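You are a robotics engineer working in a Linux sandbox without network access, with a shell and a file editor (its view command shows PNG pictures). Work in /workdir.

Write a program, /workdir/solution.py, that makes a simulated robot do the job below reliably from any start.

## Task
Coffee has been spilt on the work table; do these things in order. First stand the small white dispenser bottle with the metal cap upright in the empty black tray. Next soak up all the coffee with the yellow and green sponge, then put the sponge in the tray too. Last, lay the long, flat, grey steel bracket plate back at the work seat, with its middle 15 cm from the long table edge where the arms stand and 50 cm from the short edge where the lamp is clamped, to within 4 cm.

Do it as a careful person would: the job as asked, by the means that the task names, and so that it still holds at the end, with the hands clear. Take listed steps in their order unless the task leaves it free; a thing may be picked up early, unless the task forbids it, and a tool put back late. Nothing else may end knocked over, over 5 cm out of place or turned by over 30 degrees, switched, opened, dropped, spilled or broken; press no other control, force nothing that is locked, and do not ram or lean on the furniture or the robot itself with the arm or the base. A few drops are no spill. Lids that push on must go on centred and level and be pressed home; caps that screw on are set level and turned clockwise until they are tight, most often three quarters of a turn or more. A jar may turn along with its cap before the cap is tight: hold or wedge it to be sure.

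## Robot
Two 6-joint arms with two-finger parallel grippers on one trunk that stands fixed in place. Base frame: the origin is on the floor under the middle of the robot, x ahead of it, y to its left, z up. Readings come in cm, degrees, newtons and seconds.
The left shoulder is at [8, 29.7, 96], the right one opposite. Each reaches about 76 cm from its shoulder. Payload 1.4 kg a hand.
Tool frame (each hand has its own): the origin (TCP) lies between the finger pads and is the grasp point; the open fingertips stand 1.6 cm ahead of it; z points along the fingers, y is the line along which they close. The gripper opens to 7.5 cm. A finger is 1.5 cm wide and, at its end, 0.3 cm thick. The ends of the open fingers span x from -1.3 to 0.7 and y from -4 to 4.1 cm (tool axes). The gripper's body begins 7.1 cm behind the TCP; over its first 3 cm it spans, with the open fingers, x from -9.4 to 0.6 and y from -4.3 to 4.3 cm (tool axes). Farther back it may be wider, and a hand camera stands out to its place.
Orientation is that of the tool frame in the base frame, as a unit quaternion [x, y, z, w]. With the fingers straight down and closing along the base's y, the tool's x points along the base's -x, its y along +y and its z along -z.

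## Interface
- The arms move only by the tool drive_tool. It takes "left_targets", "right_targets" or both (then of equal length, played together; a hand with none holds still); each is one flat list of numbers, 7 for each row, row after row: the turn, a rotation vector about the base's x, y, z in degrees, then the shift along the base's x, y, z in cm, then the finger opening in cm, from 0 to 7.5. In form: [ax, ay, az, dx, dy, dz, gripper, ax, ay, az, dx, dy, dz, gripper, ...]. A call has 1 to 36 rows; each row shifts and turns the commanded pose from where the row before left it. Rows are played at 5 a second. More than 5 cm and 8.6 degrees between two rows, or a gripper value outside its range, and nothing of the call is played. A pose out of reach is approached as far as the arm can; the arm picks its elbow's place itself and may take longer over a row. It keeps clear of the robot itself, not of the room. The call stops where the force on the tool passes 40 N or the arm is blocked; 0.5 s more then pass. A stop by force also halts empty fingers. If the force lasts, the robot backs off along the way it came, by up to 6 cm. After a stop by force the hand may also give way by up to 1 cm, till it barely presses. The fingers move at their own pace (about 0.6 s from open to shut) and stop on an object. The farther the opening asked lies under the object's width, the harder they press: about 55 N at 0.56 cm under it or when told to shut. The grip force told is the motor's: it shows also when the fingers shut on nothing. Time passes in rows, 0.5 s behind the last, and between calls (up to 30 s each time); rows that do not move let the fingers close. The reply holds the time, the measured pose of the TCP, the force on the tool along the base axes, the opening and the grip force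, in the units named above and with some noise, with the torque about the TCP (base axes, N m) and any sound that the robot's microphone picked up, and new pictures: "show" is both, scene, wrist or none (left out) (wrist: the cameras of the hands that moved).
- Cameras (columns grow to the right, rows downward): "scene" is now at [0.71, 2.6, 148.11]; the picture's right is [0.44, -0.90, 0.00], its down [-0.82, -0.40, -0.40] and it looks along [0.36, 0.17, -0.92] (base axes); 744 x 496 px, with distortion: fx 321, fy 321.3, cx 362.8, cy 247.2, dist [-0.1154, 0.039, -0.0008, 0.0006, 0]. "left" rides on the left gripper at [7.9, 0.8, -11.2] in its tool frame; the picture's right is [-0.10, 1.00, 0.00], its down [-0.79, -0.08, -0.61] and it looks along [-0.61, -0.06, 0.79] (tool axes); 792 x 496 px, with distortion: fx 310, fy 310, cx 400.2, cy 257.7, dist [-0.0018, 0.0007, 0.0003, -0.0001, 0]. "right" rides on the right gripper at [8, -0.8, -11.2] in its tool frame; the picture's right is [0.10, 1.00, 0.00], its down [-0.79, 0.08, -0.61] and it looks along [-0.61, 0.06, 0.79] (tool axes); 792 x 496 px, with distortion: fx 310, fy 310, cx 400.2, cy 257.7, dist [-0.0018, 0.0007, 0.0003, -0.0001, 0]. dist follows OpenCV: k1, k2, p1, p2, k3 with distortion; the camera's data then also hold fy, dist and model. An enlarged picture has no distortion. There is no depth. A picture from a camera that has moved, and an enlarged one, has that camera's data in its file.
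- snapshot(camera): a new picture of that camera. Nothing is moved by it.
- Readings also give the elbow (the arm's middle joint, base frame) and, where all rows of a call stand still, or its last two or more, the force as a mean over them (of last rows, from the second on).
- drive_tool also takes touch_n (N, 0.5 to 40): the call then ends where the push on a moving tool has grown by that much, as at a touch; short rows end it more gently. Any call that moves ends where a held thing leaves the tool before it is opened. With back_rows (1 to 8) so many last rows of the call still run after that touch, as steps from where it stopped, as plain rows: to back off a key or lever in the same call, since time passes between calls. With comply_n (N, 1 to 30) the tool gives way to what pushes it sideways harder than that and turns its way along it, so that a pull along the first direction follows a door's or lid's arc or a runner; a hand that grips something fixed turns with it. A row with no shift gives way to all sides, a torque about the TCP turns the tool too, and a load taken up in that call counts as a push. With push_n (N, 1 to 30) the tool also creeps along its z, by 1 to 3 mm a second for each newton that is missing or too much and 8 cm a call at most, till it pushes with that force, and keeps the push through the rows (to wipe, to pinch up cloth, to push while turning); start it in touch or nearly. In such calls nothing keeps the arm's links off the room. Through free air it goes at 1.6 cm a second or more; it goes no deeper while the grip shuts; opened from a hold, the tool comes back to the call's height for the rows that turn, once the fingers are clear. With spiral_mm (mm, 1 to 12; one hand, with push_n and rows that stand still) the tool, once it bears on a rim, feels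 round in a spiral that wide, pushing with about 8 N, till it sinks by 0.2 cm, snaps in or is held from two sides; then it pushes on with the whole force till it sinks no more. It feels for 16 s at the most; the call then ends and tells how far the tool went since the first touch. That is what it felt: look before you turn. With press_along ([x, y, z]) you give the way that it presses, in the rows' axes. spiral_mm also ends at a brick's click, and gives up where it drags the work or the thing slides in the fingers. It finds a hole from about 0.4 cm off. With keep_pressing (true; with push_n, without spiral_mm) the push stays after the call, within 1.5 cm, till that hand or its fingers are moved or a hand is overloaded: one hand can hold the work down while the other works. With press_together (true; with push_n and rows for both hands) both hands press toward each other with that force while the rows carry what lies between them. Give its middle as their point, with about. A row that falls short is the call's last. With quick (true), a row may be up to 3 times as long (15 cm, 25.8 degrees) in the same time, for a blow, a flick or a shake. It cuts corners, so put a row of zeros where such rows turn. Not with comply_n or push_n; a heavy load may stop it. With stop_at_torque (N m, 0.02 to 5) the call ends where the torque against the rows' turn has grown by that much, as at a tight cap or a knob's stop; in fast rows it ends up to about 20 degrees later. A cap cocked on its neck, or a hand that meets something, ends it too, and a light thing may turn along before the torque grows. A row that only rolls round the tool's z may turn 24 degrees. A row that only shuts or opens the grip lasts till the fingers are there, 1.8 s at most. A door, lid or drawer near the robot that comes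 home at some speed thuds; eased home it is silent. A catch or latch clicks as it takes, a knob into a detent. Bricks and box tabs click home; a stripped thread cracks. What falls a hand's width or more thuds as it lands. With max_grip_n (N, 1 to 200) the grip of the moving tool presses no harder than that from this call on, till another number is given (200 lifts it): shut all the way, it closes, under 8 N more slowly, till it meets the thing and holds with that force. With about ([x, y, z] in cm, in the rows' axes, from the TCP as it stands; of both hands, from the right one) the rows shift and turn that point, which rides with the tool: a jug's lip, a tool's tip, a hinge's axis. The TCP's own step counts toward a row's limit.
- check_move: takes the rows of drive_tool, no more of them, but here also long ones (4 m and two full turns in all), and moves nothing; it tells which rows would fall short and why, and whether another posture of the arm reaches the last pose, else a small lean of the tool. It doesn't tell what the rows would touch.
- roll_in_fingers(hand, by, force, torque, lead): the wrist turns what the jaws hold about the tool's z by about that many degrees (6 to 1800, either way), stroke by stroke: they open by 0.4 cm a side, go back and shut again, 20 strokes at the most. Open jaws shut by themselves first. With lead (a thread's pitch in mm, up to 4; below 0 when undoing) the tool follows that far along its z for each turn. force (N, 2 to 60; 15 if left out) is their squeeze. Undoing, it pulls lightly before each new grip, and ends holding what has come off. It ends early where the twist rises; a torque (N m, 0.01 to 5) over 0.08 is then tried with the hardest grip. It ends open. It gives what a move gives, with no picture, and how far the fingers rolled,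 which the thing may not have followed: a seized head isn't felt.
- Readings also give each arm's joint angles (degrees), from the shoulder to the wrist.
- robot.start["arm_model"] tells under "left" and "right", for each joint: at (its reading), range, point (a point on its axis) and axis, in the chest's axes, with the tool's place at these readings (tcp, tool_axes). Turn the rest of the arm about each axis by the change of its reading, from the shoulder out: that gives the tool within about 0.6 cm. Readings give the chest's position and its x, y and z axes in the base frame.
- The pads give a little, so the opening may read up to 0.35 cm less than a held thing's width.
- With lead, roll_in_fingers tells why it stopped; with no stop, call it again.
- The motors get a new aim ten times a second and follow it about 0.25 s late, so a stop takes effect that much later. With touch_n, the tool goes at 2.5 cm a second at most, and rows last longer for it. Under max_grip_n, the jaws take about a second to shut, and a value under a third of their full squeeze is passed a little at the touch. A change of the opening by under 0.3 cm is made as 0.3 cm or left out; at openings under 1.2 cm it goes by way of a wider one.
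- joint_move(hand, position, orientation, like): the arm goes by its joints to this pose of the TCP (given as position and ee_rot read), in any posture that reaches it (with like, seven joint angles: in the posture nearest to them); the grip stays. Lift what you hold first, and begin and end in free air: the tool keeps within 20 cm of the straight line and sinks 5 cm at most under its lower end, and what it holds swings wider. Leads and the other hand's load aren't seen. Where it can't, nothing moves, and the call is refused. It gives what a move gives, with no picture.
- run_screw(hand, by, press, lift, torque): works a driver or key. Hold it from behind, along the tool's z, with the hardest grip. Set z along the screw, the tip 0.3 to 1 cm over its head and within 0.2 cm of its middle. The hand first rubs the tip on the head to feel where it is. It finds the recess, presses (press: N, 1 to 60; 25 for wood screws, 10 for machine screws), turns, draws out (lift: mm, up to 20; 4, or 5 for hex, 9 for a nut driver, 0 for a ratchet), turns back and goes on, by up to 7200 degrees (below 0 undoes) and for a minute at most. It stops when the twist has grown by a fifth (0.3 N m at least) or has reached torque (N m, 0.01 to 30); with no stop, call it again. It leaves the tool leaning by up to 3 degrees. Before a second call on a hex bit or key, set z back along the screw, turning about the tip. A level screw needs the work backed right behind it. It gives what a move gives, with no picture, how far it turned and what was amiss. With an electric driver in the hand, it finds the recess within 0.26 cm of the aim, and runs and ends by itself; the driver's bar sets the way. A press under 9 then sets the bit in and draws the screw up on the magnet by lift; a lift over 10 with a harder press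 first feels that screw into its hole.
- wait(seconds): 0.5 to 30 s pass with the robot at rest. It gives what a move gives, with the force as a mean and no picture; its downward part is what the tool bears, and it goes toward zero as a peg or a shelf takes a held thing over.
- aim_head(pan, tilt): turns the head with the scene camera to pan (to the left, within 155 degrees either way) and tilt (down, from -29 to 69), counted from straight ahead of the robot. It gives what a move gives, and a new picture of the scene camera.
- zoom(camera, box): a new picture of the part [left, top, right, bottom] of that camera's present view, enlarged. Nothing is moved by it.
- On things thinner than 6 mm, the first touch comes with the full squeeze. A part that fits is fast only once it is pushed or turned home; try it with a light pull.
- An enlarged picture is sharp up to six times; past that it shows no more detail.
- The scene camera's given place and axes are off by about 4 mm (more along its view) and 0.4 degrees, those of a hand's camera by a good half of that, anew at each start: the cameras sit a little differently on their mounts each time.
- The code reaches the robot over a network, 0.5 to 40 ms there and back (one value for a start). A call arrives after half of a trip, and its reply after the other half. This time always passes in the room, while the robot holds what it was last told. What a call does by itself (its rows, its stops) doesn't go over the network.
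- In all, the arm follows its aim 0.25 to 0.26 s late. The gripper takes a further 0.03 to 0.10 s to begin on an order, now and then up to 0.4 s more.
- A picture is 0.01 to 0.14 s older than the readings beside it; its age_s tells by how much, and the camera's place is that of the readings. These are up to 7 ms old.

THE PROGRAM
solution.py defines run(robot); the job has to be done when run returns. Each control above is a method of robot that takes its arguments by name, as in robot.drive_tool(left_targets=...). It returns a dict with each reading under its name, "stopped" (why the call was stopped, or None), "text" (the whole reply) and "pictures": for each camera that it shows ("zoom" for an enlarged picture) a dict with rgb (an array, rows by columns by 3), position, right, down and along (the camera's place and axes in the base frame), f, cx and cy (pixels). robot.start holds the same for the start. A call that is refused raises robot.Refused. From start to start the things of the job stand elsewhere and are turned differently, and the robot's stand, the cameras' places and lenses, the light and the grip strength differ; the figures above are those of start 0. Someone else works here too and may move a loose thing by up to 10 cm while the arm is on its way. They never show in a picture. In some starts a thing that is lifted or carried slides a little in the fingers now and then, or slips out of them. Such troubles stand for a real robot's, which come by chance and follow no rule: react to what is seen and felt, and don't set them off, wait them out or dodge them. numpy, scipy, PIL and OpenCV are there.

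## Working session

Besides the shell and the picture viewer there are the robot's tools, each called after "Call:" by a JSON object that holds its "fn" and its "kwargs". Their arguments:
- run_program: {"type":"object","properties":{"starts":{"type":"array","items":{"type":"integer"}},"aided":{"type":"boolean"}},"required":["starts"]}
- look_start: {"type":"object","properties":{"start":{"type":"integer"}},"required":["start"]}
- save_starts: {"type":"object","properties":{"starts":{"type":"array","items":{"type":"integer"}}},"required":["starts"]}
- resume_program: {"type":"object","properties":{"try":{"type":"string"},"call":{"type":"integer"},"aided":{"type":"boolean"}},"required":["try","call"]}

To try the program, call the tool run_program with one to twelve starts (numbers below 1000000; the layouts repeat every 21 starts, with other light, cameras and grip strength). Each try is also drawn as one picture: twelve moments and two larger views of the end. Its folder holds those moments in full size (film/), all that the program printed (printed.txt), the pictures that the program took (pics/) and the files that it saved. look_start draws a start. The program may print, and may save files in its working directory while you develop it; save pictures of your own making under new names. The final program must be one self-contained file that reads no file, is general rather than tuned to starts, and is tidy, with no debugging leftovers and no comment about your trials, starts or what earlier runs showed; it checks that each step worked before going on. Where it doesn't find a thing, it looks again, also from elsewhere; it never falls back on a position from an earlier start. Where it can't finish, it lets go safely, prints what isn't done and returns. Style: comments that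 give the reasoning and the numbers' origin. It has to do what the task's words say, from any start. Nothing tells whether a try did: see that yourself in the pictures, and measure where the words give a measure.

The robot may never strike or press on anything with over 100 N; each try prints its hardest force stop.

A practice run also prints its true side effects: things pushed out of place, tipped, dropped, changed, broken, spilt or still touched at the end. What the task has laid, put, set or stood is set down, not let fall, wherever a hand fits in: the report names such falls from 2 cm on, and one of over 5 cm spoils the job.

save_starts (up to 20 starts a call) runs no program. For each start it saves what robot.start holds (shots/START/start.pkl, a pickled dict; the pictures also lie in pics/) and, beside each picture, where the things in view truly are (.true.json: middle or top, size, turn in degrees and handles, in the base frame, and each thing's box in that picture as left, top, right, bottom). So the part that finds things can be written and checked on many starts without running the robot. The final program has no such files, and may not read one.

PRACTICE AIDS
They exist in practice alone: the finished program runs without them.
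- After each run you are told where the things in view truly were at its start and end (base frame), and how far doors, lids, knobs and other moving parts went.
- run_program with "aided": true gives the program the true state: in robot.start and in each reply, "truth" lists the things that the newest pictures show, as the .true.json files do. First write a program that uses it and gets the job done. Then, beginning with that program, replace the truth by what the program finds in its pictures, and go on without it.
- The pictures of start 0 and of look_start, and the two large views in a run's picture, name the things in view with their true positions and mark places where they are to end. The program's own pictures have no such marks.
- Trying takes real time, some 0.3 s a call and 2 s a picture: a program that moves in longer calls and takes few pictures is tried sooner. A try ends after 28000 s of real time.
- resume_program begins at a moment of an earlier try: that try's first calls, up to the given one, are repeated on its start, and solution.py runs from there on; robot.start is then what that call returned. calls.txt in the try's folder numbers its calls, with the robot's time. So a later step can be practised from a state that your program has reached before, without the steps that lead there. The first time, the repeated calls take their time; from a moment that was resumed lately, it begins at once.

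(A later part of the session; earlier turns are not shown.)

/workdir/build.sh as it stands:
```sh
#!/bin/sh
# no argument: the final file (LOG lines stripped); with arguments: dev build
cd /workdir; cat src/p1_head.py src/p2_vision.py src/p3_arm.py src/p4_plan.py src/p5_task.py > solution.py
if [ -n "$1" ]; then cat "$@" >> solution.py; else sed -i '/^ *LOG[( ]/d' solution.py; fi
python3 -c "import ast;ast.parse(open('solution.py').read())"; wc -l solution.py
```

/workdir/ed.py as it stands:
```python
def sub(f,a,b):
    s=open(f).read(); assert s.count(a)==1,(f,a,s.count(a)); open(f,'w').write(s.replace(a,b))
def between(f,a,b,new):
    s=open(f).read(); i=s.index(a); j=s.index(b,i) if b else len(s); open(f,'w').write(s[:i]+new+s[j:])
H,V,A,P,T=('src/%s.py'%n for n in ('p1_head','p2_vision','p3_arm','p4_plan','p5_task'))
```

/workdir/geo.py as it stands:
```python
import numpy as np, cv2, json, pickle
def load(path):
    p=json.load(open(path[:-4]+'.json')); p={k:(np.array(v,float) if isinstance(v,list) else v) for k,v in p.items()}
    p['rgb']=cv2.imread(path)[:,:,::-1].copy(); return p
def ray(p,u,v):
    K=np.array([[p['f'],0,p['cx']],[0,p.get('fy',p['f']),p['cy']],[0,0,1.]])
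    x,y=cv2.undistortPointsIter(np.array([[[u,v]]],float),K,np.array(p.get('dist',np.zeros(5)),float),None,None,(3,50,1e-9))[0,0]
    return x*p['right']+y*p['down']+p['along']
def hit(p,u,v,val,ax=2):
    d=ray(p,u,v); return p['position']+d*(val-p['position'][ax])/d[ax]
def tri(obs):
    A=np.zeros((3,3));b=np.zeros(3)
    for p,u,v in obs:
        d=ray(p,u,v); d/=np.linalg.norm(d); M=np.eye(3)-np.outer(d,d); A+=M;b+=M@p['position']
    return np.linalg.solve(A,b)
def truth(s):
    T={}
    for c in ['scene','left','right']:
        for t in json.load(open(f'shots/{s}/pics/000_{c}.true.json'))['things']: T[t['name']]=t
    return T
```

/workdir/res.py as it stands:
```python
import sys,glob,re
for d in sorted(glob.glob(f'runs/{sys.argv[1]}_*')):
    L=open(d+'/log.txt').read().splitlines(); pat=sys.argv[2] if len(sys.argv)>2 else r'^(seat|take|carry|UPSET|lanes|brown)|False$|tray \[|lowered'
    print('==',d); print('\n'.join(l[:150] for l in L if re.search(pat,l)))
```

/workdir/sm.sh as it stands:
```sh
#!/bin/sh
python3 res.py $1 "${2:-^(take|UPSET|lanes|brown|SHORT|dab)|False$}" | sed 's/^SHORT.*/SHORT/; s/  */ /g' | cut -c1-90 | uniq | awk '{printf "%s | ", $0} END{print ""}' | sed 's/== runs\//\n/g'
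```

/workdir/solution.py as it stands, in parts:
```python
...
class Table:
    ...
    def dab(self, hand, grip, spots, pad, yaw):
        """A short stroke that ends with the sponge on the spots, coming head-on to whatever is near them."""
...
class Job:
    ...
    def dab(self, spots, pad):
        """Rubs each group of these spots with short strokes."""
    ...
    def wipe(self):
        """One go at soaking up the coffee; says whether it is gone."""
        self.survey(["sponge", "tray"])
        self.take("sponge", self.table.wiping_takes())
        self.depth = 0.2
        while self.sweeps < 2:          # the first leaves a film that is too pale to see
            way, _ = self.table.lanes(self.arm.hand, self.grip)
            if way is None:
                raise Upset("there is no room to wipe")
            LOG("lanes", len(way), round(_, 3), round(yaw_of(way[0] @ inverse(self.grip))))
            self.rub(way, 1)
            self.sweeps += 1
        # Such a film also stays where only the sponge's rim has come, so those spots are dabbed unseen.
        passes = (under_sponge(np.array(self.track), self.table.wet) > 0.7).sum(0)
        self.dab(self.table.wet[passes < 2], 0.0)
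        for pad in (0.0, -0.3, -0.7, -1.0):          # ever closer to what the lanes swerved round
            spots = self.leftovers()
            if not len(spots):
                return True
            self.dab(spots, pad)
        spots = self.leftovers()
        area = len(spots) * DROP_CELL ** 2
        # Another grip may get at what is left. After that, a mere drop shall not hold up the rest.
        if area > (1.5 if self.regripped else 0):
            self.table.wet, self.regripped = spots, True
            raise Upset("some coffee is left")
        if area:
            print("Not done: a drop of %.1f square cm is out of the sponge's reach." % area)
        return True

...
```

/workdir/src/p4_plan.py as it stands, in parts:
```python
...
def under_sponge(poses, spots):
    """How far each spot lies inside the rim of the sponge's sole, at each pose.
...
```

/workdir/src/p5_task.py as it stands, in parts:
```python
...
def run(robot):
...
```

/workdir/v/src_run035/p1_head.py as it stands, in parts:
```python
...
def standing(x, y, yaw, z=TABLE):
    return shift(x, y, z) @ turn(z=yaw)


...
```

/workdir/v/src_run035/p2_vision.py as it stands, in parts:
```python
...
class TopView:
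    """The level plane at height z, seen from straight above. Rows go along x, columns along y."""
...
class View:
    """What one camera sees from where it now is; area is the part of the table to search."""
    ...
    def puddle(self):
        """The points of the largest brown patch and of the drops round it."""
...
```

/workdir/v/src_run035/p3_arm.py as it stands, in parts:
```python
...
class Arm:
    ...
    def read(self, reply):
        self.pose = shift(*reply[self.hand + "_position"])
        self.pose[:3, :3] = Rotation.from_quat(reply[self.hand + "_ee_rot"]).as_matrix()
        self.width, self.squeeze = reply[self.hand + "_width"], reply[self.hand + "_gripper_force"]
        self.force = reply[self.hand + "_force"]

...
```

Call:
{"fn": "run_program", "kwargs": {"starts": [385,406,375,396,387,372]}}

```text
start 385: the program ran to its end; ended at 455 s after 447 calls; force stops 0; side effects: none; picture: runs/036_start385/film.png
truly, at the start (base frame, cm): alcohol dispenser middle [46.9, -26.9, 79.6], turned 6.0 degrees; parts tray top [53.7, -4.5, 75.4], turned 97.0 degrees; sponge middle [38.8, 18.5, 76.6]; steel bracket middle [36.5, -6.0, 75.1], turned -148.0 degrees; stained table front top [25.0, 7.0, 75.0], turned -90.0 degrees; pliers middle [29.9, 37.8, 75.8], turned -178.0 degrees; lamp switch middle [42.5, -33.6, 78.2], turned to 12.0 degrees (shut -12.0, open 12.0); black parts tray middle [53.7, -4.5, 76.1], turned 97.0 degrees; insulating tape middle [69.2, 12.0, 75.9], turned -90.0 degrees; keyboard flat lead middle [31.7, 49.6, 77.7], turned to -0.1 degrees (shut -25.0, open 150.0); keyboard flat lead end middle [37.0, 51.4, 78.3], turned to -0.0 degrees (shut -25.0, open 150.0); small screwdriver middle [56.1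, 50.5, 76.7], turned 84.0 degrees; torch middle [71.2, 0.0, 77.2], turned -90.0 degrees
truly, at the end (base frame, cm): alcohol dispenser middle [53.1, -11.4, 80.0], turned 101.0 degrees; parts tray top [53.7, -4.5, 75.4], turned 97.0 degrees; sponge middle [53.6, 0.0, 77.0]; steel bracket middle [29.9, 9.4, 75.1], turned -129.0 degrees; stained table front top [25.0, 7.0, 75.0], turned -90.0 degrees; big flat screwdriver middle [31.3, 66.0, 77.0], turned 65.0 degrees; keyboard flat lead end middle [37.0, 51.4, 78.3], turned to -0.0 degrees (shut -25.0, open 150.0); new laptop keyboard middle [35.2, 64.3, 75.6], turned -90.0 degrees; keyboard flat lead middle [31.7, 49.6, 77.7], turned to -0.1 degrees (shut -25.0, open 150.0); laptop top case middle [32.1, 64.0, 75.6], turned -90.0 degrees; silicone repair mat middle [40.7, 63.3, 75.4], turned -90.0 degrees; steel pry tool middle [45.4, 60.6, 75.4], turned -92.0 degrees; black plastic strip middle [47.2, 66.8, 75.7], turned -106.0 degrees; plastic chip middle [49.5, 61.6, 75.3], turned -82.0 degrees; tweezers arm middle [52.0, 55.4, 76.1], turned to -0.0 degrees (shut 0.0, open 3.0); steel tweezers middle [52.0, 54.9, 75.6], turned -94.0 degrees
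truly, parts that move: lamp switch turns from -12 (shut) to 12 (open) degrees: 12 at the start, 12 to 12 on the way, 12 at the end; keyboard flat lead turns from -25 (shut) to 150 (open) degrees: -0.1 at the start, -0.1 to -0.1 on the way, -0.1 at the end; keyboard flat lead end turns from -25 (shut) to 150 (open) degrees: -0 at the start, -0 to -0 on the way, -0 at the end; tweezers arm turns from 0 (shut) to 3 (open) degrees: -0 at the start, -0 to -0 on the way, -0 at the end
The job is done.

start 406: the program ran to its end; ended at 552 s after 532 calls; force stops 0; side effects: none; picture: runs/036_start406/film.png
truly, at the start (base frame, cm): alcohol dispenser middle [46.9, -26.9, 79.6], turned 6.0 degrees; parts tray top [53.7, -4.5, 75.4], turned 97.0 degrees; sponge middle [38.8, 18.5, 76.6]; steel bracket middle [36.5, -6.0, 75.1], turned -148.0 degrees; stained table front top [25.0, 7.0, 75.0], turned -90.0 degrees; lamp switch middle [42.5, -33.6, 78.2], turned to 12.0 degrees (shut -12.0, open 12.0); pliers middle [29.9, 37.8, 75.8], turned -178.0 degrees; black parts tray middle [53.7, -4.5, 76.1], turned 97.0 degrees; keyboard flat lead middle [31.7, 49.6, 77.7], turned to -0.1 degrees (shut -25.0, open 150.0); keyboard flat lead end middle [37.0, 51.4, 78.3], turned to -0.0 degrees (shut -25.0, open 150.0)
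truly, at the end (base frame, cm): alcohol dispenser middle [52.6, -11.5, 80.0], turned 101.0 degrees; parts tray top [53.7, -4.5, 75.4], turned 97.0 degrees; sponge middle [54.3, 0.2, 77.0]; steel bracket middle [29.7, 11.6, 75.1], turned -141.0 degrees; stained table front top [25.0, 7.0, 75.0], turned -90.0 degrees; keyboard flat lead end middle [37.0, 51.4, 78.3], turned to -0.0 degrees (shut -25.0, open 150.0); big flat screwdriver middle [31.3, 66.0, 77.0], turned 65.0 degrees; keyboard flat lead middle [31.7, 49.6, 77.7], turned to -0.1 degrees (shut -25.0, open 150.0); new laptop keyboard middle [35.2, 64.3, 75.6], turned -90.0 degrees; laptop top case middle [32.1, 64.0, 75.6], turned -90.0 degrees; silicone repair mat middle [40.7, 63.3, 75.4], turned -90.0 degrees; steel pry tool middle [45.4, 60.6, 75.4], turned -92.0 degrees; black plastic strip middle [47.2, 66.8, 75.7], turned -106.0 degrees; plastic chip middle [49.5, 61.6, 75.3], turned -82.0 degrees; tweezers arm middle [52.0, 55.4, 76.1], turned to -0.0 degrees (shut 0.0, open 3.0); steel tweezers middle [52.0, 54.9, 75.6], turned -94.0 degrees
truly, parts that move: lamp switch turns from -12 (shut) to 12 (open) degrees: 12 at the start, 12 to 12 on the way, 12 at the end; keyboard flat lead turns from -25 (shut) to 150 (open) degrees: -0.1 at the start, -0.1 to -0.1 on the way, -0.1 at the end; keyboard flat lead end turns from -25 (shut) to 150 (open) degrees: -0 at the start, -0 to -0 on the way, -0 at the end; tweezers arm turns from 0 (shut) to 3 (open) degrees: -0 at the start, -0 to -0 on the way, -0 at the end; kitchen scale tare button slides from 0 (shut) to 2 (open) mm: -0 at the start, -0 to -0 on the way, -0 at the end
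Beginning the step again: the right hand has lost its hold
Beginning the step again: the bracket is no longer where it was
The job is done.

start 375: the program ran to its end; ended at 505 s after 463 calls; force stops 0; side effects: none; picture: runs/036_start375/film.png
truly, at the start (base frame, cm): alcohol dispenser middle [39.0, -1.0, 79.6], turned 175.0 degrees; parts tray top [51.7, 15.1, 75.4], turned -168.0 degrees; sponge middle [49.4, 36.7, 76.6]; steel bracket middle [25.4, 1.0, 75.1], turned -132.0 degrees; stained table front top [30.0, 17.0, 75.0], turned -90.0 degrees; lamp switch middle [47.5, -23.6, 78.2], turned to 12.0 degrees (shut -12.0, open 12.0); black parts tray middle [51.7, 15.1, 76.1], turned -168.0 degrees; pliers middle [34.9, 47.8, 75.8], turned -178.0 degrees; keyboard flat lead middle [36.7, 59.6, 77.7], turned to -0.1 degrees (shut -25.0, open 150.0); keyboard flat lead end middle [42.0, 61.4, 78.3], turned to -0.0 degrees (shut -25.0, open 150.0); insulating tape middle [70.0, 31.2, 75.9], turned -90.0 degrees
truly, at the end (base frame, cm): alcohol dispenser middle [56.1, 18.4, 80.0], turned -165.0 degrees; parts tray top [51.7, 15.1, 75.4], turned -168.0 degrees; sponge middle [47.1, 12.9, 77.0]; steel bracket middle [32.1, 19.9, 75.1], turned 159.0 degrees; stained table front top [30.0, 17.0, 75.0], turned -90.0 degrees; keyboard flat lead middle [36.7, 59.6, 77.7], turned to -0.1 degrees (shut -25.0, open 150.0); keyboard flat lead end middle [42.0, 61.4, 78.3], turned to -0.0 degrees (shut -25.0, open 150.0); big flat screwdriver middle [36.3, 76.0, 77.0], turned 65.0 degrees; pliers middle [34.9, 47.8, 75.8], turned -178.0 degrees; laptop top case middle [37.1, 74.0, 75.6], turned -90.0 degrees; new laptop keyboard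 middle [40.2, 74.3, 75.6], turned -90.0 degrees; steel pry tool middle [50.4, 70.6, 75.4], turned -92.0 degrees; silicone repair mat middle [45.7, 73.3, 75.4], turned -90.0 degrees; tweezers arm middle [57.1, 65.4, 76.1], turned to -0.0 degrees (shut 0.0, open 3.0); steel tweezers middle [57.0, 64.9, 75.6], turned -94.0 degrees; plastic chip middle [54.5, 71.6, 75.3], turned -82.0 degrees
truly, parts that move: lamp switch turns from -12 (shut) to 12 (open) degrees: 12 at the start, 12 to 12 on the way, 12 at the end; keyboard flat lead turns from -25 (shut) to 150 (open) degrees: -0.1 at the start, -0.1 to -0.1 on the way, -0.1 at the end; keyboard flat lead end turns from -25 (shut) to 150 (open) degrees: -0 at the start, -0 to -0 on the way, -0 at the end; tweezers arm turns from 0 (shut) to 3 (open) degrees: -0 at the start, -0 to -0 on the way, -0 at the end; kitchen scale tare button slides from 0 (shut) to 2 (open) mm: -0 at the start, -0 to -0 on the way, -0 at the end
The job is done.

start 396: the program ran to its end; ended at 468 s after 428 calls; force stops 0; side effects: none; picture: runs/036_start396/film.png
truly, at the start (base frame, cm): alcohol dispenser middle [39.0, -1.0, 79.6], turned 175.0 degrees; parts tray top [51.7, 15.1, 75.4], turned -168.0 degrees; sponge middle [49.4, 36.7, 76.6]; steel bracket middle [25.4, 1.0, 75.1], turned -132.0 degrees; stained table front top [30.0, 17.0, 75.0], turned -90.0 degrees; lamp switch middle [47.5, -23.6, 78.2], turned to 12.0 degrees (shut -12.0, open 12.0); pliers middle [34.9, 47.8, 75.8], turned -178.0 degrees; black parts tray middle [51.7, 15.1, 76.1], turned -168.0 degrees; keyboard flat lead middle [36.7, 59.6, 77.7], turned to -0.1 degrees (shut -25.0, open 150.0); keyboard flat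 lead end middle [42.0, 61.4, 78.3], turned to -0.0 degrees (shut -25.0, open 150.0)
truly, at the end (base frame, cm): alcohol dispenser middle [57.4, 15.8, 80.0], turned -76.0 degrees; parts tray top [51.7, 15.1, 75.4], turned -168.0 degrees; sponge middle [47.6, 14.9, 77.0]; steel bracket middle [32.8, 20.1, 75.1], turned 160.0 degrees; stained table front top [30.0, 17.0, 75.0], turned -90.0 degrees; keyboard flat lead middle [36.7, 59.6, 77.7], turned to -0.1 degrees (shut -25.0, open 150.0); keyboard flat lead end middle [42.0, 61.4, 78.3], turned to -0.0 degrees (shut -25.0, open 150.0); big flat screwdriver middle [36.3, 76.0, 77.0], turned 65.0 degrees; pliers middle [34.9, 47.8, 75.8], turned -178.0 degrees; laptop top case middle [37.1, 74.0, 75.6], turned -90.0 degrees; new laptop keyboard middle [40.2, 74.3, 75.6], turned -90.0 degrees; steel pry tool middle [50.4, 70.6, 75.4], turned -92.0 degrees; silicone repair mat middle [45.7, 73.3, 75.4], turned -90.0 degrees; tweezers arm middle [57.1, 65.4, 76.1], turned to -0.0 degrees (shut 0.0, open 3.0); steel tweezers middle [57.0, 64.9, 75.6], turned -94.0 degrees; black plastic strip middle [52.2, 76.8, 75.7], turned -106.0 degrees
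truly, parts that move: lamp switch turns from -12 (shut) to 12 (open) degrees: 12 at the start, 12 to 12 on the way, 12 at the end; keyboard flat lead turns from -25 (shut) to 150 (open) degrees: -0.1 at the start, -0.1 to -0.1 on the way, -0.1 at the end; keyboard flat lead end turns from -25 (shut) to 150 (open) degrees: -0 at the start, -0 to -0 on the way, -0 at the end; tweezers arm turns from 0 (shut) to 3 (open) degrees: -0 at the start, -0 to -0 on the way, -0 at the end; kitchen scale tare button slides from 0 (shut) to 2 (open) mm: -0 at the start, -0 to -0 on the way, -0 at the end
The job is done.

start 387: the program ran to its end; ended at 358 s after 324 calls; force stops 0; side effects: none; picture: runs/036_start387/film.png
truly, at the start (base frame, cm): alcohol dispenser middle [43.4, -15.9, 79.6], turned -83.0 degrees; parts tray top [58.8, 6.5, 75.4], turned 174.0 degrees; sponge middle [46.5, 26.5, 76.6]; steel bracket middle [28.0, -0.5, 75.1], turned -1.0 degrees; stained table front top [35.0, 12.0, 75.0], turned -90.0 degrees; lamp switch middle [52.5, -28.5, 78.2], turned to 12.0 degrees (shut -12.0, open 12.0); pliers middle [39.9, 42.8, 75.8], turned -178.0 degrees; black parts tray middle [58.8, 6.5, 76.1], turned 174.0 degrees; keyboard flat lead middle [41.7, 54.7, 77.7], turned to -0.1 degrees (shut -25.0, open 150.0); keyboard flat lead end middle [47.0, 56.5, 78.3], turned to -0.0 degrees (shut -25.0, open 150.0)
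truly, at the end (base frame, cm): alcohol dispenser middle [63.6, 8.3, 80.0], turned -7.0 degrees; parts tray top [58.8, 6.5, 75.4], turned 174.0 degrees; sponge middle [53.9, 7.5, 77.0]; steel bracket middle [39.0, 15.0, 75.1], turned -3.0 degrees; stained table front top [35.0, 12.0, 75.0], turned -90.0 degrees; keyboard flat lead middle [41.7, 54.7, 77.7], turned to -0.1 degrees (shut -25.0, open 150.0); big flat screwdriver middle [41.3, 71.0, 77.0], turned 65.0 degrees; keyboard flat lead end middle [47.0, 56.5, 78.3], turned to -0.0 degrees (shut -25.0, open 150.0); laptop top case middle [42.1, 69.0, 75.6], turned -90.0 degrees; new laptop keyboard middle [45.2, 69.3, 75.6], turned -90.0 degrees; pliers middle [39.9, 42.8, 75.8], turned -178.0 degrees; silicone repair mat middle [50.7, 68.3, 75.4], turned -90.0 degrees; steel pry tool middle [55.4, 65.6, 75.4], turned -92.0 degrees; black plastic strip middle [57.2, 71.9, 75.7], turned -106.0 degrees; tweezers arm middle [62.0, 60.4, 76.1], turned to -0.0 degrees (shut 0.0, open 3.0); steel tweezers middle [62.0, 59.9, 75.6], turned -94.0 degrees
truly, parts that move: lamp switch turns from -12 (shut) to 12 (open) degrees: 12 at the start, 12 to 12 on the way, 12 at the end; keyboard flat lead turns from -25 (shut) to 150 (open) degrees: -0.1 at the start, -0.1 to -0.1 on the way, -0.1 at the end; keyboard flat lead end turns from -25 (shut) to 150 (open) degrees: -0 at the start, -0 to -0 on the way, -0 at the end; tweezers arm turns from 0 (shut) to 3 (open) degrees: -0 at the start, -0 to -0 on the way, -0 at the end
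The job is done.

start 372: the program ran to its end; ended at 430 s after 400 calls; force stops 0; side effects: none; picture: runs/036_start372/film.png
truly, at the start (base frame, cm): alcohol dispenser middle [43.3, -13.1, 79.6], turned 13.0 degrees; parts tray top [50.3, 7.4, 75.4], turned -2.0 degrees; sponge middle [37.1, 36.3, 76.6]; steel bracket middle [26.6, -16.8, 75.1], turned -174.0 degrees; stained table front top [30.0, 17.0, 75.0], turned -90.0 degrees; black parts tray middle [50.3, 7.4, 76.1], turned -2.0 degrees; lamp switch middle [47.5, -23.6, 78.2], turned to 12.0 degrees (shut -12.0, open 12.0); pliers middle [34.9, 47.8, 75.8], turned -178.0 degrees; insulating tape middle [70.0, 26.1, 75.9], turned -90.0 degrees; keyboard flat lead middle [36.7, 59.6, 77.7], turned to -0.1 degrees (shut -25.0, open 150.0); torch middle [72.0, 14.1, 77.2], turned -90.0 degrees; keyboard flat lead end middle [42.0, 61.4, 78.3], turned to -0.0 degrees (shut -25.0, open 150.0)
truly, at the end (base frame, cm): alcohol dispenser middle [55.7, 7.0, 80.0], turned 86.0 degrees; parts tray top [49.9, 7.3, 75.4], turned -3.0 degrees; sponge middle [45.0, 6.7, 77.0]; steel bracket middle [33.7, 20.6, 75.1], turned 179.0 degrees; stained table front top [30.0, 17.0, 75.0], turned -90.0 degrees; keyboard flat lead middle [36.7, 59.6, 77.7], turned to -0.1 degrees (shut -25.0, open 150.0); keyboard flat lead end middle [42.0, 61.4, 78.3], turned to -0.0 degrees (shut -25.0, open 150.0); big flat screwdriver middle [36.3, 76.0, 77.0], turned 65.0 degrees; pliers middle [34.9, 47.8, 75.8], turned -178.0 degrees; laptop top case middle [37.1, 74.0, 75.6], turned -90.0 degrees; new laptop keyboard middle [40.2, 74.3, 75.6], turned -90.0 degrees; steel pry tool middle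 [50.4, 70.6, 75.4], turned -92.0 degrees; silicone repair mat middle [45.7, 73.3, 75.4], turned -90.0 degrees; tweezers arm middle [57.1, 65.4, 76.1], turned to -0.0 degrees (shut 0.0, open 3.0); steel tweezers middle [57.0, 64.9, 75.6], turned -94.0 degrees; black plastic strip middle [52.2, 76.8, 75.7], turned -106.0 degrees
truly, parts that move: lamp switch turns from -12 (shut) to 12 (open) degrees: 12 at the start, 12 to 12 on the way, 12 at the end; keyboard flat lead turns from -25 (shut) to 150 (open) degrees: -0.1 at the start, -0.1 to -0.1 on the way, -0.1 at the end; keyboard flat lead end turns from -25 (shut) to 150 (open) degrees: -0 at the start, -0 to -0 on the way, -0 at the end; tweezers arm turns from 0 (shut) to 3 (open) degrees: -0 at the start, -0 to -0 on the way, -0 at the end; kitchen scale tare button slides from 0 (shut) to 2 (open) mm: -0 at the start, -0 to -0 on the way, -0 at the end
The job is done.
```

```bash
cd /workdir; ./sm.sh 036; python3 film.py 036; echo; grep -v '^    \. ' runs/036_start406/log.txt | grep -v '  wipe' | tail -75 | cut -c1-100
```

```text
036_start372 | take bottle left 40 | take sponge left 0 | lanes 26 0.938 0 | dab 11 [37.3 17.2] [33.8 17.8] -15 1.0 | brown 0 [] | take bracket left 30 | 
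036_start375 | take bottle left 35 | take sponge left 10 | lanes 21 0.859 165 | dab 58 [36.7 16.6] [33.7 15.6] -165 0.6 | dab 41 [36.6 20.4] [33.1 20.4] -180 0.6 | dab 5 [36.9 22.8] [33.9 24.3] 150 1.1 | brown 0 [] | take bracket left 0 | 
036_start385 | take bottle right 25 | take sponge left 0 | lanes 24 0.986 120 | dab 9 [21.4 9.1] [23.4 8.1] 150 2.0 | SHORT | brown 0 [] | take sponge left 35 | take bracket right 0 | 
036_start387 | take bottle left 45 | take sponge left 30 | lanes 21 1.0 135 | brown 0 [] | take bracket left 0 | 
036_start396 | take bottle left 35 | take sponge left 10 | lanes 21 0.851 165 | dab 65 [37.3 16.9] [34.3 15.9] -165 0.4 | dab 32 [37.2 20.6] [33.8 21.1] -180 0.4 | brown 0 [] | take bracket left 0 | 
036_start406 | take bottle right 25 | take sponge left 0 | lanes 24 0.986 120 | dab 7 [21.4 9.7] [23.4 9.2] 165 2.0 | SHORT | dab 1 [28.5 2.2] [26. 4.2] 135 1.6 | brown 0 [] | take sponge left 35 | take bracket right 0 | UPSET the right hand has lost its hold | take bracket left 0 | UPSET the bracket is no longer where it was | take bracket left 0 | 

found tray [54.2 -3.9 74.7] 97
  fit bottle scene 0.27
  fit bottle scene 0.3
  fit bottle scene 0.78
found bottle [ 52.2 -10.9  76. ] 12
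  fit sponge scene 0.94
found sponge [54.3  0.8 75.3] 157
take bracket right 0
  sight 0.06 [ 1.  -1.3 -1.9  0.6 -0.1  0. ]
  off 9.0 0.48
  sight 0.05 [-0.   0.4 -0.2 -0.  -0.1  0.1]
  off 4.2 0.03
  sight 0.09 [-0.2  0.1 -0.1 -0.1 -0.1 -0.1]
  off 1.2 -0.07
  at [-0.43  0.35 -0.32 -0.3  -0.2  -0.16]
  bias [ 0.3 -0.2]
  sight None [ 0.6 -1.   0.4  0.4  0.4  0. ]
carry bracket [29.  10.5 75. ] -40
UPSET the right hand has lost its hold
found bracket [31.7  5.1 75.5] -45
  fit tray scene 0.89
found tray [54.2 -3.8 74.7] 97
  fit bottle scene 0.28
  fit bottle scene 0.27
  fit bottle scene 0.78
found bottle [ 52.2 -10.9  76. ] 12
  fit sponge scene 0.95
found sponge [54.3  0.8 75.3] 158
take bracket left 0
  sight -0.11 [-4.1 -0.9  0.2 -0.4 -2.6  0.4]
  off 9.0 -2.13
  sight -0.1 [ 0.  -0.3 -0.1 -0.2  0.2 -0. ]
  off 4.2 0.01
  sight -0.1 [ 0.1 -0.7 -5.1 -7.2 -0.4 -0. ]
UPSET the bracket is no longer where it was
found bracket [24.6  4.3 75.5] -50
  fit tray scene 0.9
found tray [54.2 -3.8 74.7] 97
  fit bottle scene 0.26
  fit bottle scene 0.31
  fit bottle scene 0.78
found bottle [ 52.2 -10.9  76. ] 12
  fit sponge scene 0.95
found sponge [54.3  0.8 75.4] 158
take bracket left 0
  sight -0.1 [-4.5 -0.1  0.1 -0.8 -2.8  0.5]
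  off 9.0 -2.39
  sight -0.1 [ 0.3 -0.4 -0.1 -0.2  0.2 -0. ]
  off 4.2 -0.24
  sight -0.08 [-0.  -0.   0.1 -0.   0.3 -0. ]
  off 1.2 0.24
  at [ 0.06 -0.15  0.02 -0.04  0.18  0.4 ]
  bias [-0. -0.]
  sight None [-0.9  0.9 -0.3 -0.2 -0.1 -0.1]
carry bracket [29.  10.5 75. ] -50
  sight None [ 0.4 -0.7  0.1  0.   0.  -0. ]
  lowered 74.73 0.7 [-2.3, 1.1, 6.2]
found bracket [29.5 12.3 75.5] -50
  fit tray scene 0.89
found tray [54.2 -3.8 74.6] 97
  fit bottle scene 0.27
  fit bottle scene 0.28
  fit bottle scene 0.78
found bottle [ 52.3 -10.9  75.9] 12
  fit sponge scene 0.94
found sponge [54.3  0.8 75.3] 158
  fit tray scene 0.89
found tray [54.2 -3.8 74.7] 97
  fit bottle scene 0.28
  fit bottle scene 0.26
  fit bottle scene 0.78
found bottle [ 52.2 -10.9  76. ] 12
  fit sponge scene 0.95
found sponge [54.3  0.8 75.4] 158
found bracket [29.5 12.3 75.5] -50
```

View /workdir/v/a.png

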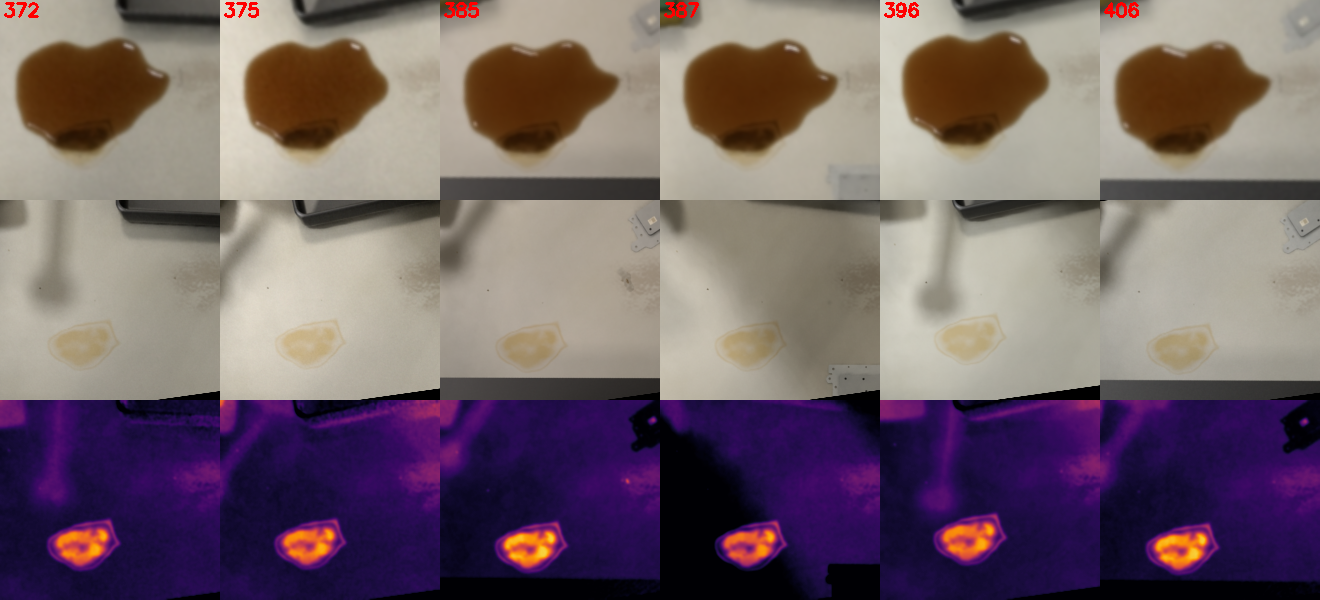

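```bash
cd /workdir; python3 - <<'EOF'
import cv2,numpy as np,subprocess
a=cv2.imread('v/a.png'); t=[]
for k in (2,5):
    t.append(cv2.resize(a[200:400,220*k+110:220*k+220][20:130],None,fx=4,fy=4,interpolation=cv2.INTER_CUBIC))
subprocess.run('python3 film.py 035',shell=True); a=cv2.imread('v/a.png')
for k in (10,11):
    t.append(cv2.resize(a[200:400,220*k+110:220*k+220][20:130],None,fx=4,fy=4,interpolation=cv2.INTER_CUBIC))
cv2.imwrite('v/b.png',np.hstack(t))
EOF
grep -n -A32 'def drops' src/p2_vision.py; grep -n 'DROP_CELL' src/p2_vision.py
```

```text
451:    def drops(self, spill):
452-        """The brown points within 2.5 cm of where the spill was."""
453-        low, high = spill.min(0) - 4, spill.max(0) + 4
454-        area = (low[0], high[0], low[1], high[1])
455-        top = TopView(self.enlarged(grid(area[:2], area[2:], [TABLE])), area, DROP_CELL)
456-        spots = top.xy[top.seen & coffee_brown(top.colour)]
457-        spots = np.c_[spots, np.full(len(spots), TABLE)]
458-        LOG("tint", np.percentile(top.colour[..., 0] - top.colour[..., 2], [50, 97, 99.5, 100]).round(2))
459-        return spots[spatial.KDTree(spill).query(spots)[0] < 2.5]
24:DROP_CELL = 0.15          # drops are searched on a grid this fine
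455:        top = TopView(self.enlarged(grid(area[:2], area[2:], [TABLE])), area, DROP_CELL)
```

View /workdir/v/b.png

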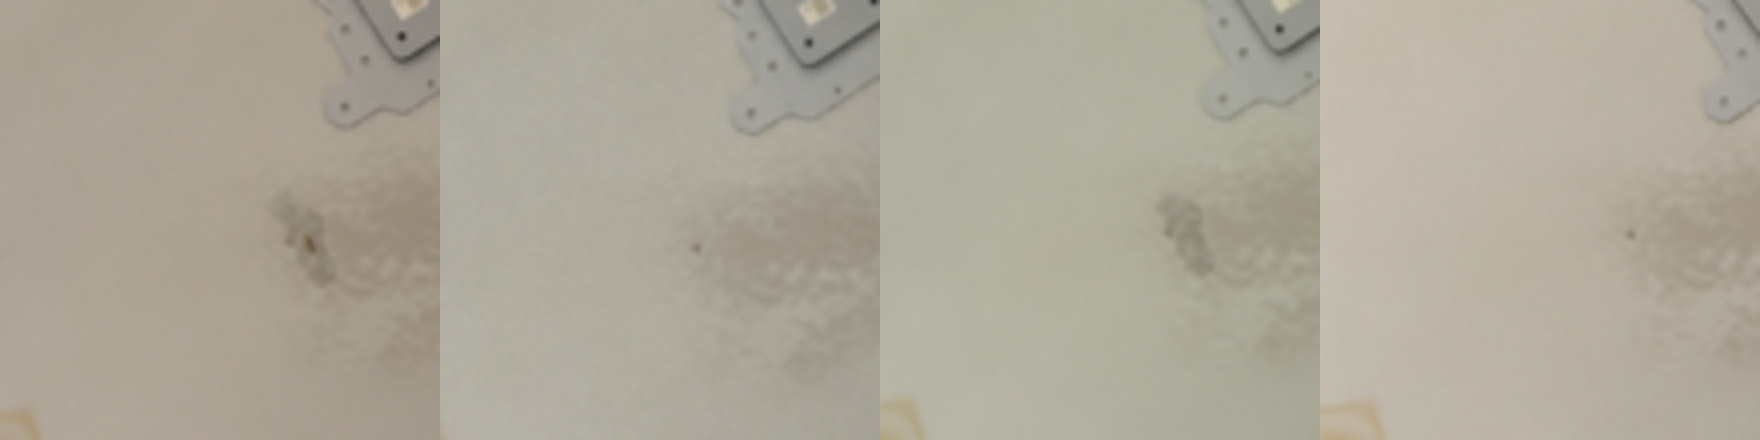

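```bash
cd /workdir; grep -n -A22 'def puddle\|def find' src/p2_vision.py | head -90; grep -n -A8 'def coffee_brown' src/p2_vision.py; cat geo.py | head -40
```

```text
392:    def find(self, name, last):
393-        """The thing's pose, or None. last is where it was last known to be, if anywhere."""
394-        found = next((found for found in getattr(self, name)() if found is not None), None)
395-        if found is None and self.camera == "scene":
396-            if name == "bracket":
397-                return self.combed(last)
398-            if name in ("bottle", "sponge") and last is not None:
399-                return self.tumbled(name, last)
400-        return found
401-
402-    def tray(self):
403-        """A black rim."""
404-        top = self.from_above(TRAY[2])
405-        for guess in top.rectangles(np.clip(-top.light, 0, 1.2), TRAY[:2], 0.8, range(0, 180, 3), 2, True):
406-            yield self.confirm("tray", self.overview, guess, (-2, 0, 2), 1)
407-
408-    def sponge(self):
409-        """A green rectangle."""
410-        top = self.from_above(SPONGE[2])
411-        green = np.clip(top.colour[..., 1] - top.colour[..., ::2].max(-1), 0, 0.3)
412-        for guess in top.rectangles(green, SPONGE[:2], 1, range(0, 180, 10), 2):
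413-            yield self.confirm("sponge", self.close_up("sponge", guess, 4), guess, (-5, 0, 5), 1)
414-
--
440:    def puddle(self):
441-        """The points of the largest brown patch and of the drops round it."""
442-        top = self.from_above()
443-        brown = top.seen & coffee_brown(top.colour)
444-        patches, count = ndimage.label(brown)
445-        if count:
446-            largest = patches == 1 + np.bincount(patches.ravel())[1:].argmax()
447-            if largest.sum() * top.cell ** 2 > 10:          # cm², more than a tool's handle
448-                spots = top.xy[brown & (ndimage.distance_transform_edt(~largest) * top.cell < 4)]
449-                yield np.c_[spots, np.full(len(spots), TABLE)]
450-
451-    def drops(self, spill):
452-        """The brown points within 2.5 cm of where the spill was."""
453-        low, high = spill.min(0) - 4, spill.max(0) + 4
454-        area = (low[0], high[0], low[1], high[1])
455-        top = TopView(self.enlarged(grid(area[:2], area[2:], [TABLE])), area, DROP_CELL)
456-        spots = top.xy[top.seen & coffee_brown(top.colour)]
457-        spots = np.c_[spots, np.full(len(spots), TABLE)]
458-        LOG("tint", np.percentile(top.colour[..., 0] - top.colour[..., 2], [50, 97, 99.5, 100]).round(2))
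459-        return spots[spatial.KDTree(spill).query(spots)[0] < 2.5]
27:def coffee_brown(colour):
28-    """Whether a colour, relative to the table's, is that of coffee.
29-
30-    Coffee is 0.6 to 1.1 more red than blue, the table's old stain 0.35 at most. Yellow is nearly
31-    as green as it is red.
32-    """
33-    red, green, blue = np.moveaxis(colour, -1, 0)
34-    return (red - blue > 0.45) & (red - green > 0.25 * (red - blue)) & (green - blue > 0.15)
35-
import numpy as np, cv2, json, pickle
def load(path):
    p=json.load(open(path[:-4]+'.json')); p={k:(np.array(v,float) if isinstance(v,list) else v) for k,v in p.items()}
    p['rgb']=cv2.imread(path)[:,:,::-1].copy(); return p
def ray(p,u,v):
    K=np.array([[p['f'],0,p['cx']],[0,p.get('fy',p['f']),p['cy']],[0,0,1.]])
    x,y=cv2.undistortPointsIter(np.array([[[u,v]]],float),K,np.array(p.get('dist',np.zeros(5)),float),None,None,(3,50,1e-9))[0,0]
    return x*p['right']+y*p['down']+p['along']
def hit(p,u,v,val,ax=2):
    d=ray(p,u,v); return p['position']+d*(val-p['position'][ax])/d[ax]
def tri(obs):
    A=np.zeros((3,3));b=np.zeros(3)
    for p,u,v in obs:
        d=ray(p,u,v); d/=np.linalg.norm(d); M=np.eye(3)-np.outer(d,d); A+=M;b+=M@p['position']
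    return np.linalg.solve(A,b)
def truth(s):
    T={}
    for c in ['scene','left','right']:
        for t in json.load(open(f'shots/{s}/pics/000_{c}.true.json'))['things']: T[t['name']]=t
    return T
```

```bash
cd /workdir; cat > t_pass.py <<'EOF'
"""which rim points would be dabbed under other rules, from logged lane tracks"""
import glob,re,sys,numpy as np,cv2
from geo import *
exec(''.join(open(f'src/{f}.py').read() for f in ('p1_head','p2_vision','p3_arm','p4_plan')))
LOG=lambda *a:None
num=lambda s:np.array([float(x) for x in re.findall(r'-?\d+\.?\d*',s)])
for d in sorted(glob.glob('runs/03[56]_*')):
    s=int(d.split('start')[-1]); L=open(d+'/log.txt').read().split('\n')
    seat=num(next(l for l in L if l.startswith('seat')))
    pic=load(sorted(glob.glob(d+'/pics/*_zoom.png'))[0])
    V=View.__new__(View); V.area=(seat[0]-17,78,seat[1]-50,52)
    top=TopView(pic,V.area,0.25) if False else None
    class R:
        def zoom(self,**k): raise SystemExit
    V.camera='scene'; V.__dict__['overview']=pic
    wet=next(V.puddle())
    i0=next(i for i,l in enumerate(L) if l.startswith('lanes')); bias=num([l for l in L[:i0] if l.startswith('  bias')][-1])
    track=[]
    for i in range(i0,len(L)):
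        l=L[i]
        if l.startswith('lanes'): yaw=num(l)[2]
        if l.startswith(('dab','brown','carry')): break
        if l.startswith('  wipe'):
            m=re.match(r'    \. (\w) (\d+) \[(.*?)\] \[(.*?)\]',L[i-1]); p=num(m[3])[:2]-bias; track.append(standing(*p,yaw+num(m[4])[2]))
    ins=under_sponge(np.array(track),wet); o=f'{s} L{s%21:2d} wet {len(wet)} real dabs {sum(l.startswith("dab") for l in L)} | '
    for margin,n in ((0.7,2),(1.2,2),(1.2,3),(1.2,4),(1.5,2),(0.7,4),(0.7,5),(0.7,6)):
        bad=wet[(ins>margin).sum(0)<n]; k=len(bad); g=0
        while len(bad): bad=bad[np.linalg.norm(bad-bad[0],axis=1)>=4]; g+=1
        o+=f'{margin}/{n}: {k:3d},{g} | '
    tip=wet[wet[:,1].argmin()]; k=np.linalg.norm(wet-tip,axis=1)<1.2
    print(o,'tip',np.sort(ins[:,k].min(1))[::-1][:8].round(1))
EOF
python3 t_pass.py
```

```text
327 L12 wet 1772 real dabs 0 | 0.7/2:   0,0 | 1.2/2:   0,0 | 1.2/3:   0,0 | 1.2/4:   0,0 | 1.5/2:   0,0 | 0.7/4:   0,0 | 0.7/5:   0,0 | 0.7/6:   0,0 |  tip [ 1.4  1.2  0.9  0.8  0.6  0.4  0.3 -0.1]
328 L13 wet 1887 real dabs 0 | 0.7/2:   0,0 | 1.2/2:   0,0 | 1.2/3:   7,2 | 1.2/4:  13,3 | 1.5/2:  11,3 | 0.7/4:   0,0 | 0.7/5:  13,2 | 0.7/6:  17,2 |  tip [ 1.4  1.3  1.   0.9  0.2  0.1  0.  -0. ]
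329 L14 wet 1818 real dabs 0 | 0.7/2:   0,0 | 1.2/2:   0,0 | 1.2/3:   0,0 | 1.2/4:   0,0 | 1.5/2:   0,0 | 0.7/4:   0,0 | 0.7/5:   0,0 | 0.7/6:   0,0 |  tip [1.  1.  1.  0.9 0.7 0.6 0.5 0.5]
330 L15 wet 1852 real dabs 1 | 0.7/2:  14,1 | 1.2/2:  44,1 | 1.2/3:  53,1 | 1.2/4:  62,3 | 1.5/2:  72,2 | 0.7/4:  19,1 | 0.7/5:  24,1 | 0.7/6:  34,2 |  tip [1.9 1.8 1.7 1.7 1.6 1.4 1.3 1.3]
331 L16 wet 1800 real dabs 0 | 0.7/2:   0,0 | 1.2/2:   7,1 | 1.2/3:  15,1 | 1.2/4:  24,1 | 1.5/2:  33,2 | 0.7/4:   0,0 | 0.7/5:   1,1 | 0.7/6:   4,1 |  tip [1.9 1.9 1.9 1.8 1.7 1.7 1.7 1.5]
332 L17 wet 1849 real dabs 1 | 0.7/2:   1,1 | 1.2/2:  15,1 | 1.2/3:  24,2 | 1.2/4:  32,2 | 1.5/2:  32,2 | 0.7/4:   4,1 | 0.7/5:  11,1 | 0.7/6:  15,1 |  tip [0.8 0.6 0.5 0.5 0.4 0.4 0.4 0.3]
333 L18 wet 1821 real dabs 3 | 0.7/2: 122,3 | 1.2/2: 217,4 | 1.2/3: 267,4 | 1.2/4: 290,4 | 1.5/2: 299,4 | 0.7/4: 148,3 | 0.7/5: 168,3 | 0.7/6: 180,4 |  tip [1.9 1.9 1.9 1.9 1.8 1.7 1.6 1.6]
334 L19 wet 1776 real dabs 0 | 0.7/2:   0,0 | 1.2/2:   0,0 | 1.2/3:   0,0 | 1.2/4:   0,0 | 1.5/2:   0,0 | 0.7/4:   0,0 | 0.7/5:   0,0 | 0.7/6:   0,0 |  tip [1.6 1.4 1.4 1.3 0.4 0.3 0.3 0.1]
335 L20 wet 1855 real dabs 0 | 0.7/2:   0,0 | 1.2/2:   0,0 | 1.2/3:  25,1 | 1.2/4:  38,1 | 1.5/2:   0,0 | 0.7/4:   0,0 | 0.7/5:   0,0 | 0.7/6:   0,0 |  tip [1.6 1.4 1.2 0.8 0.6 0.4 0.2 0.2]
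341 L 5 wet 1833 real dabs 0 | 0.7/2:   0,0 | 1.2/2:  21,2 | 1.2/3:  36,2 | 1.2/4:  50,2 | 1.5/2:  67,2 | 0.7/4:   2,1 | 0.7/5:   3,2 | 0.7/6:  17,2 |  tip [1.5 1.4 1.1 1.  0.9 0.9 0.8 0.7]
343 L 7 wet 1812 real dabs 1 | 0.7/2:   3,1 | 1.2/2:  30,2 | 1.2/3:  48,2 | 1.2/4:  59,2 | 1.5/2:  62,2 | 0.7/4:  17,1 | 0.7/5:  20,1 | 0.7/6:  27,2 |  tip [1.1 0.7 0.6 0.6 0.4 0.2 0.2 0.1]
364 L 7 wet 1842 real dabs 2 | 0.7/2:   8,1 | 1.2/2:  62,3 | 1.2/3:  77,3 | 1.2/4:  94,3 | 1.5/2: 110,3 | 0.7/4:  16,3 | 0.7/5:  21,3 | 0.7/6:  29,3 |  tip [0.3 0.2 0.2 0.2 0.1 0.1 0.1 0.1]
372 L15 wet 1888 real dabs 1 | 0.7/2:  10,1 | 1.2/2:  39,2 | 1.2/3:  46,2 | 1.2/4:  71,2 | 1.5/2:  78,3 | 0.7/4:  24,1 | 0.7/5:  26,1 | 0.7/6:  38,3 |  tip [2.  1.9 1.9 1.9 1.6 1.6 1.5 1.5]
375 L18 wet 1815 real dabs 3 | 0.7/2: 113,3 | 1.2/2: 203,4 | 1.2/3: 232,4 | 1.2/4: 257,3 | 1.5/2: 285,4 | 0.7/4: 145,3 | 0.7/5: 156,2 | 0.7/6: 174,3 |  tip [1.9 1.9 1.9 1.9 1.8 1.8 1.7 1.7]
385 L 7 wet 1881 real dabs 1 | 0.7/2:   5,1 | 1.2/2:  40,2 | 1.2/3:  69,2 | 1.2/4:  77,2 | 1.5/2:  80,2 | 0.7/4:  22,2 | 0.7/5:  34,2 | 0.7/6:  40,2 |  tip [0.8 0.7 0.6 0.5 0.2 0.1 0.  0. ]
387 L 9 wet 1900 real dabs 0 | 0.7/2:   0,0 | 1.2/2:   7,2 | 1.2/3:  16,2 | 1.2/4:  19,3 | 1.5/2:  25,2 | 0.7/4:   0,0 | 0.7/5:   0,0 | 0.7/6:   0,0 |  tip [1.2 1.1 0.9 0.9 0.9 0.7 0.7 0.6]
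396 L18 wet 1884 real dabs 2 | 0.7/2: 114,3 | 1.2/2: 211,3 | 1.2/3: 257,3 | 1.2/4: 285,5 | 1.5/2: 283,4 | 0.7/4: 169,2 | 0.7/5: 182,2 | 0.7/6: 202,4 |  tip [1.9 1.9 1.9 1.9 1.8 1.8 1.7 1.6]
406 L 7 wet 1865 real dabs 2 | 0.7/2:   6,2 | 1.2/2:  42,2 | 1.2/3:  66,2 | 1.2/4:  78,2 | 1.5/2:  82,2 | 0.7/4:  20,2 | 0.7/5:  30,2 | 0.7/6:  40,2 |  tip [0.5 0.3 0.3 0.3 0.3 0.3 0.1 0. ]
```

```bash
cd /workdir; python3 - <<'EOF'
from ed import *
sub(T,'''        # Such a film also stays where only the sponge's rim has come, so those spots are dabbed unseen.
        passes = (under_sponge(np.array(self.track), self.table.wet) > 0.7).sum(0)
        self.dab(self.table.wet[passes < 2], 0.0)
''','''        # Such a film also stays where only the sponge's rim has come, so those spots are dabbed unseen.
        # The rim is taken as 1.2 cm wide, about what the hand's readings are off by.
        passes = (under_sponge(np.array(self.track), self.table.wet) > 1.2).sum(0)
        self.dab(self.table.wet[passes < 3], 0.0)
''')
EOF
./build.sh; python3 lint.py; awk 'length>110' solution.py; grep -n 'LOG\|truth\|open(' solution.py; md5sum solution.py; rm -rf v/src_run037; cp -r src v/src_run037
```

```text
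1545 solution.py
undefined set()
bcd8a38d56c166c09880985b57d41b67  solution.py
```

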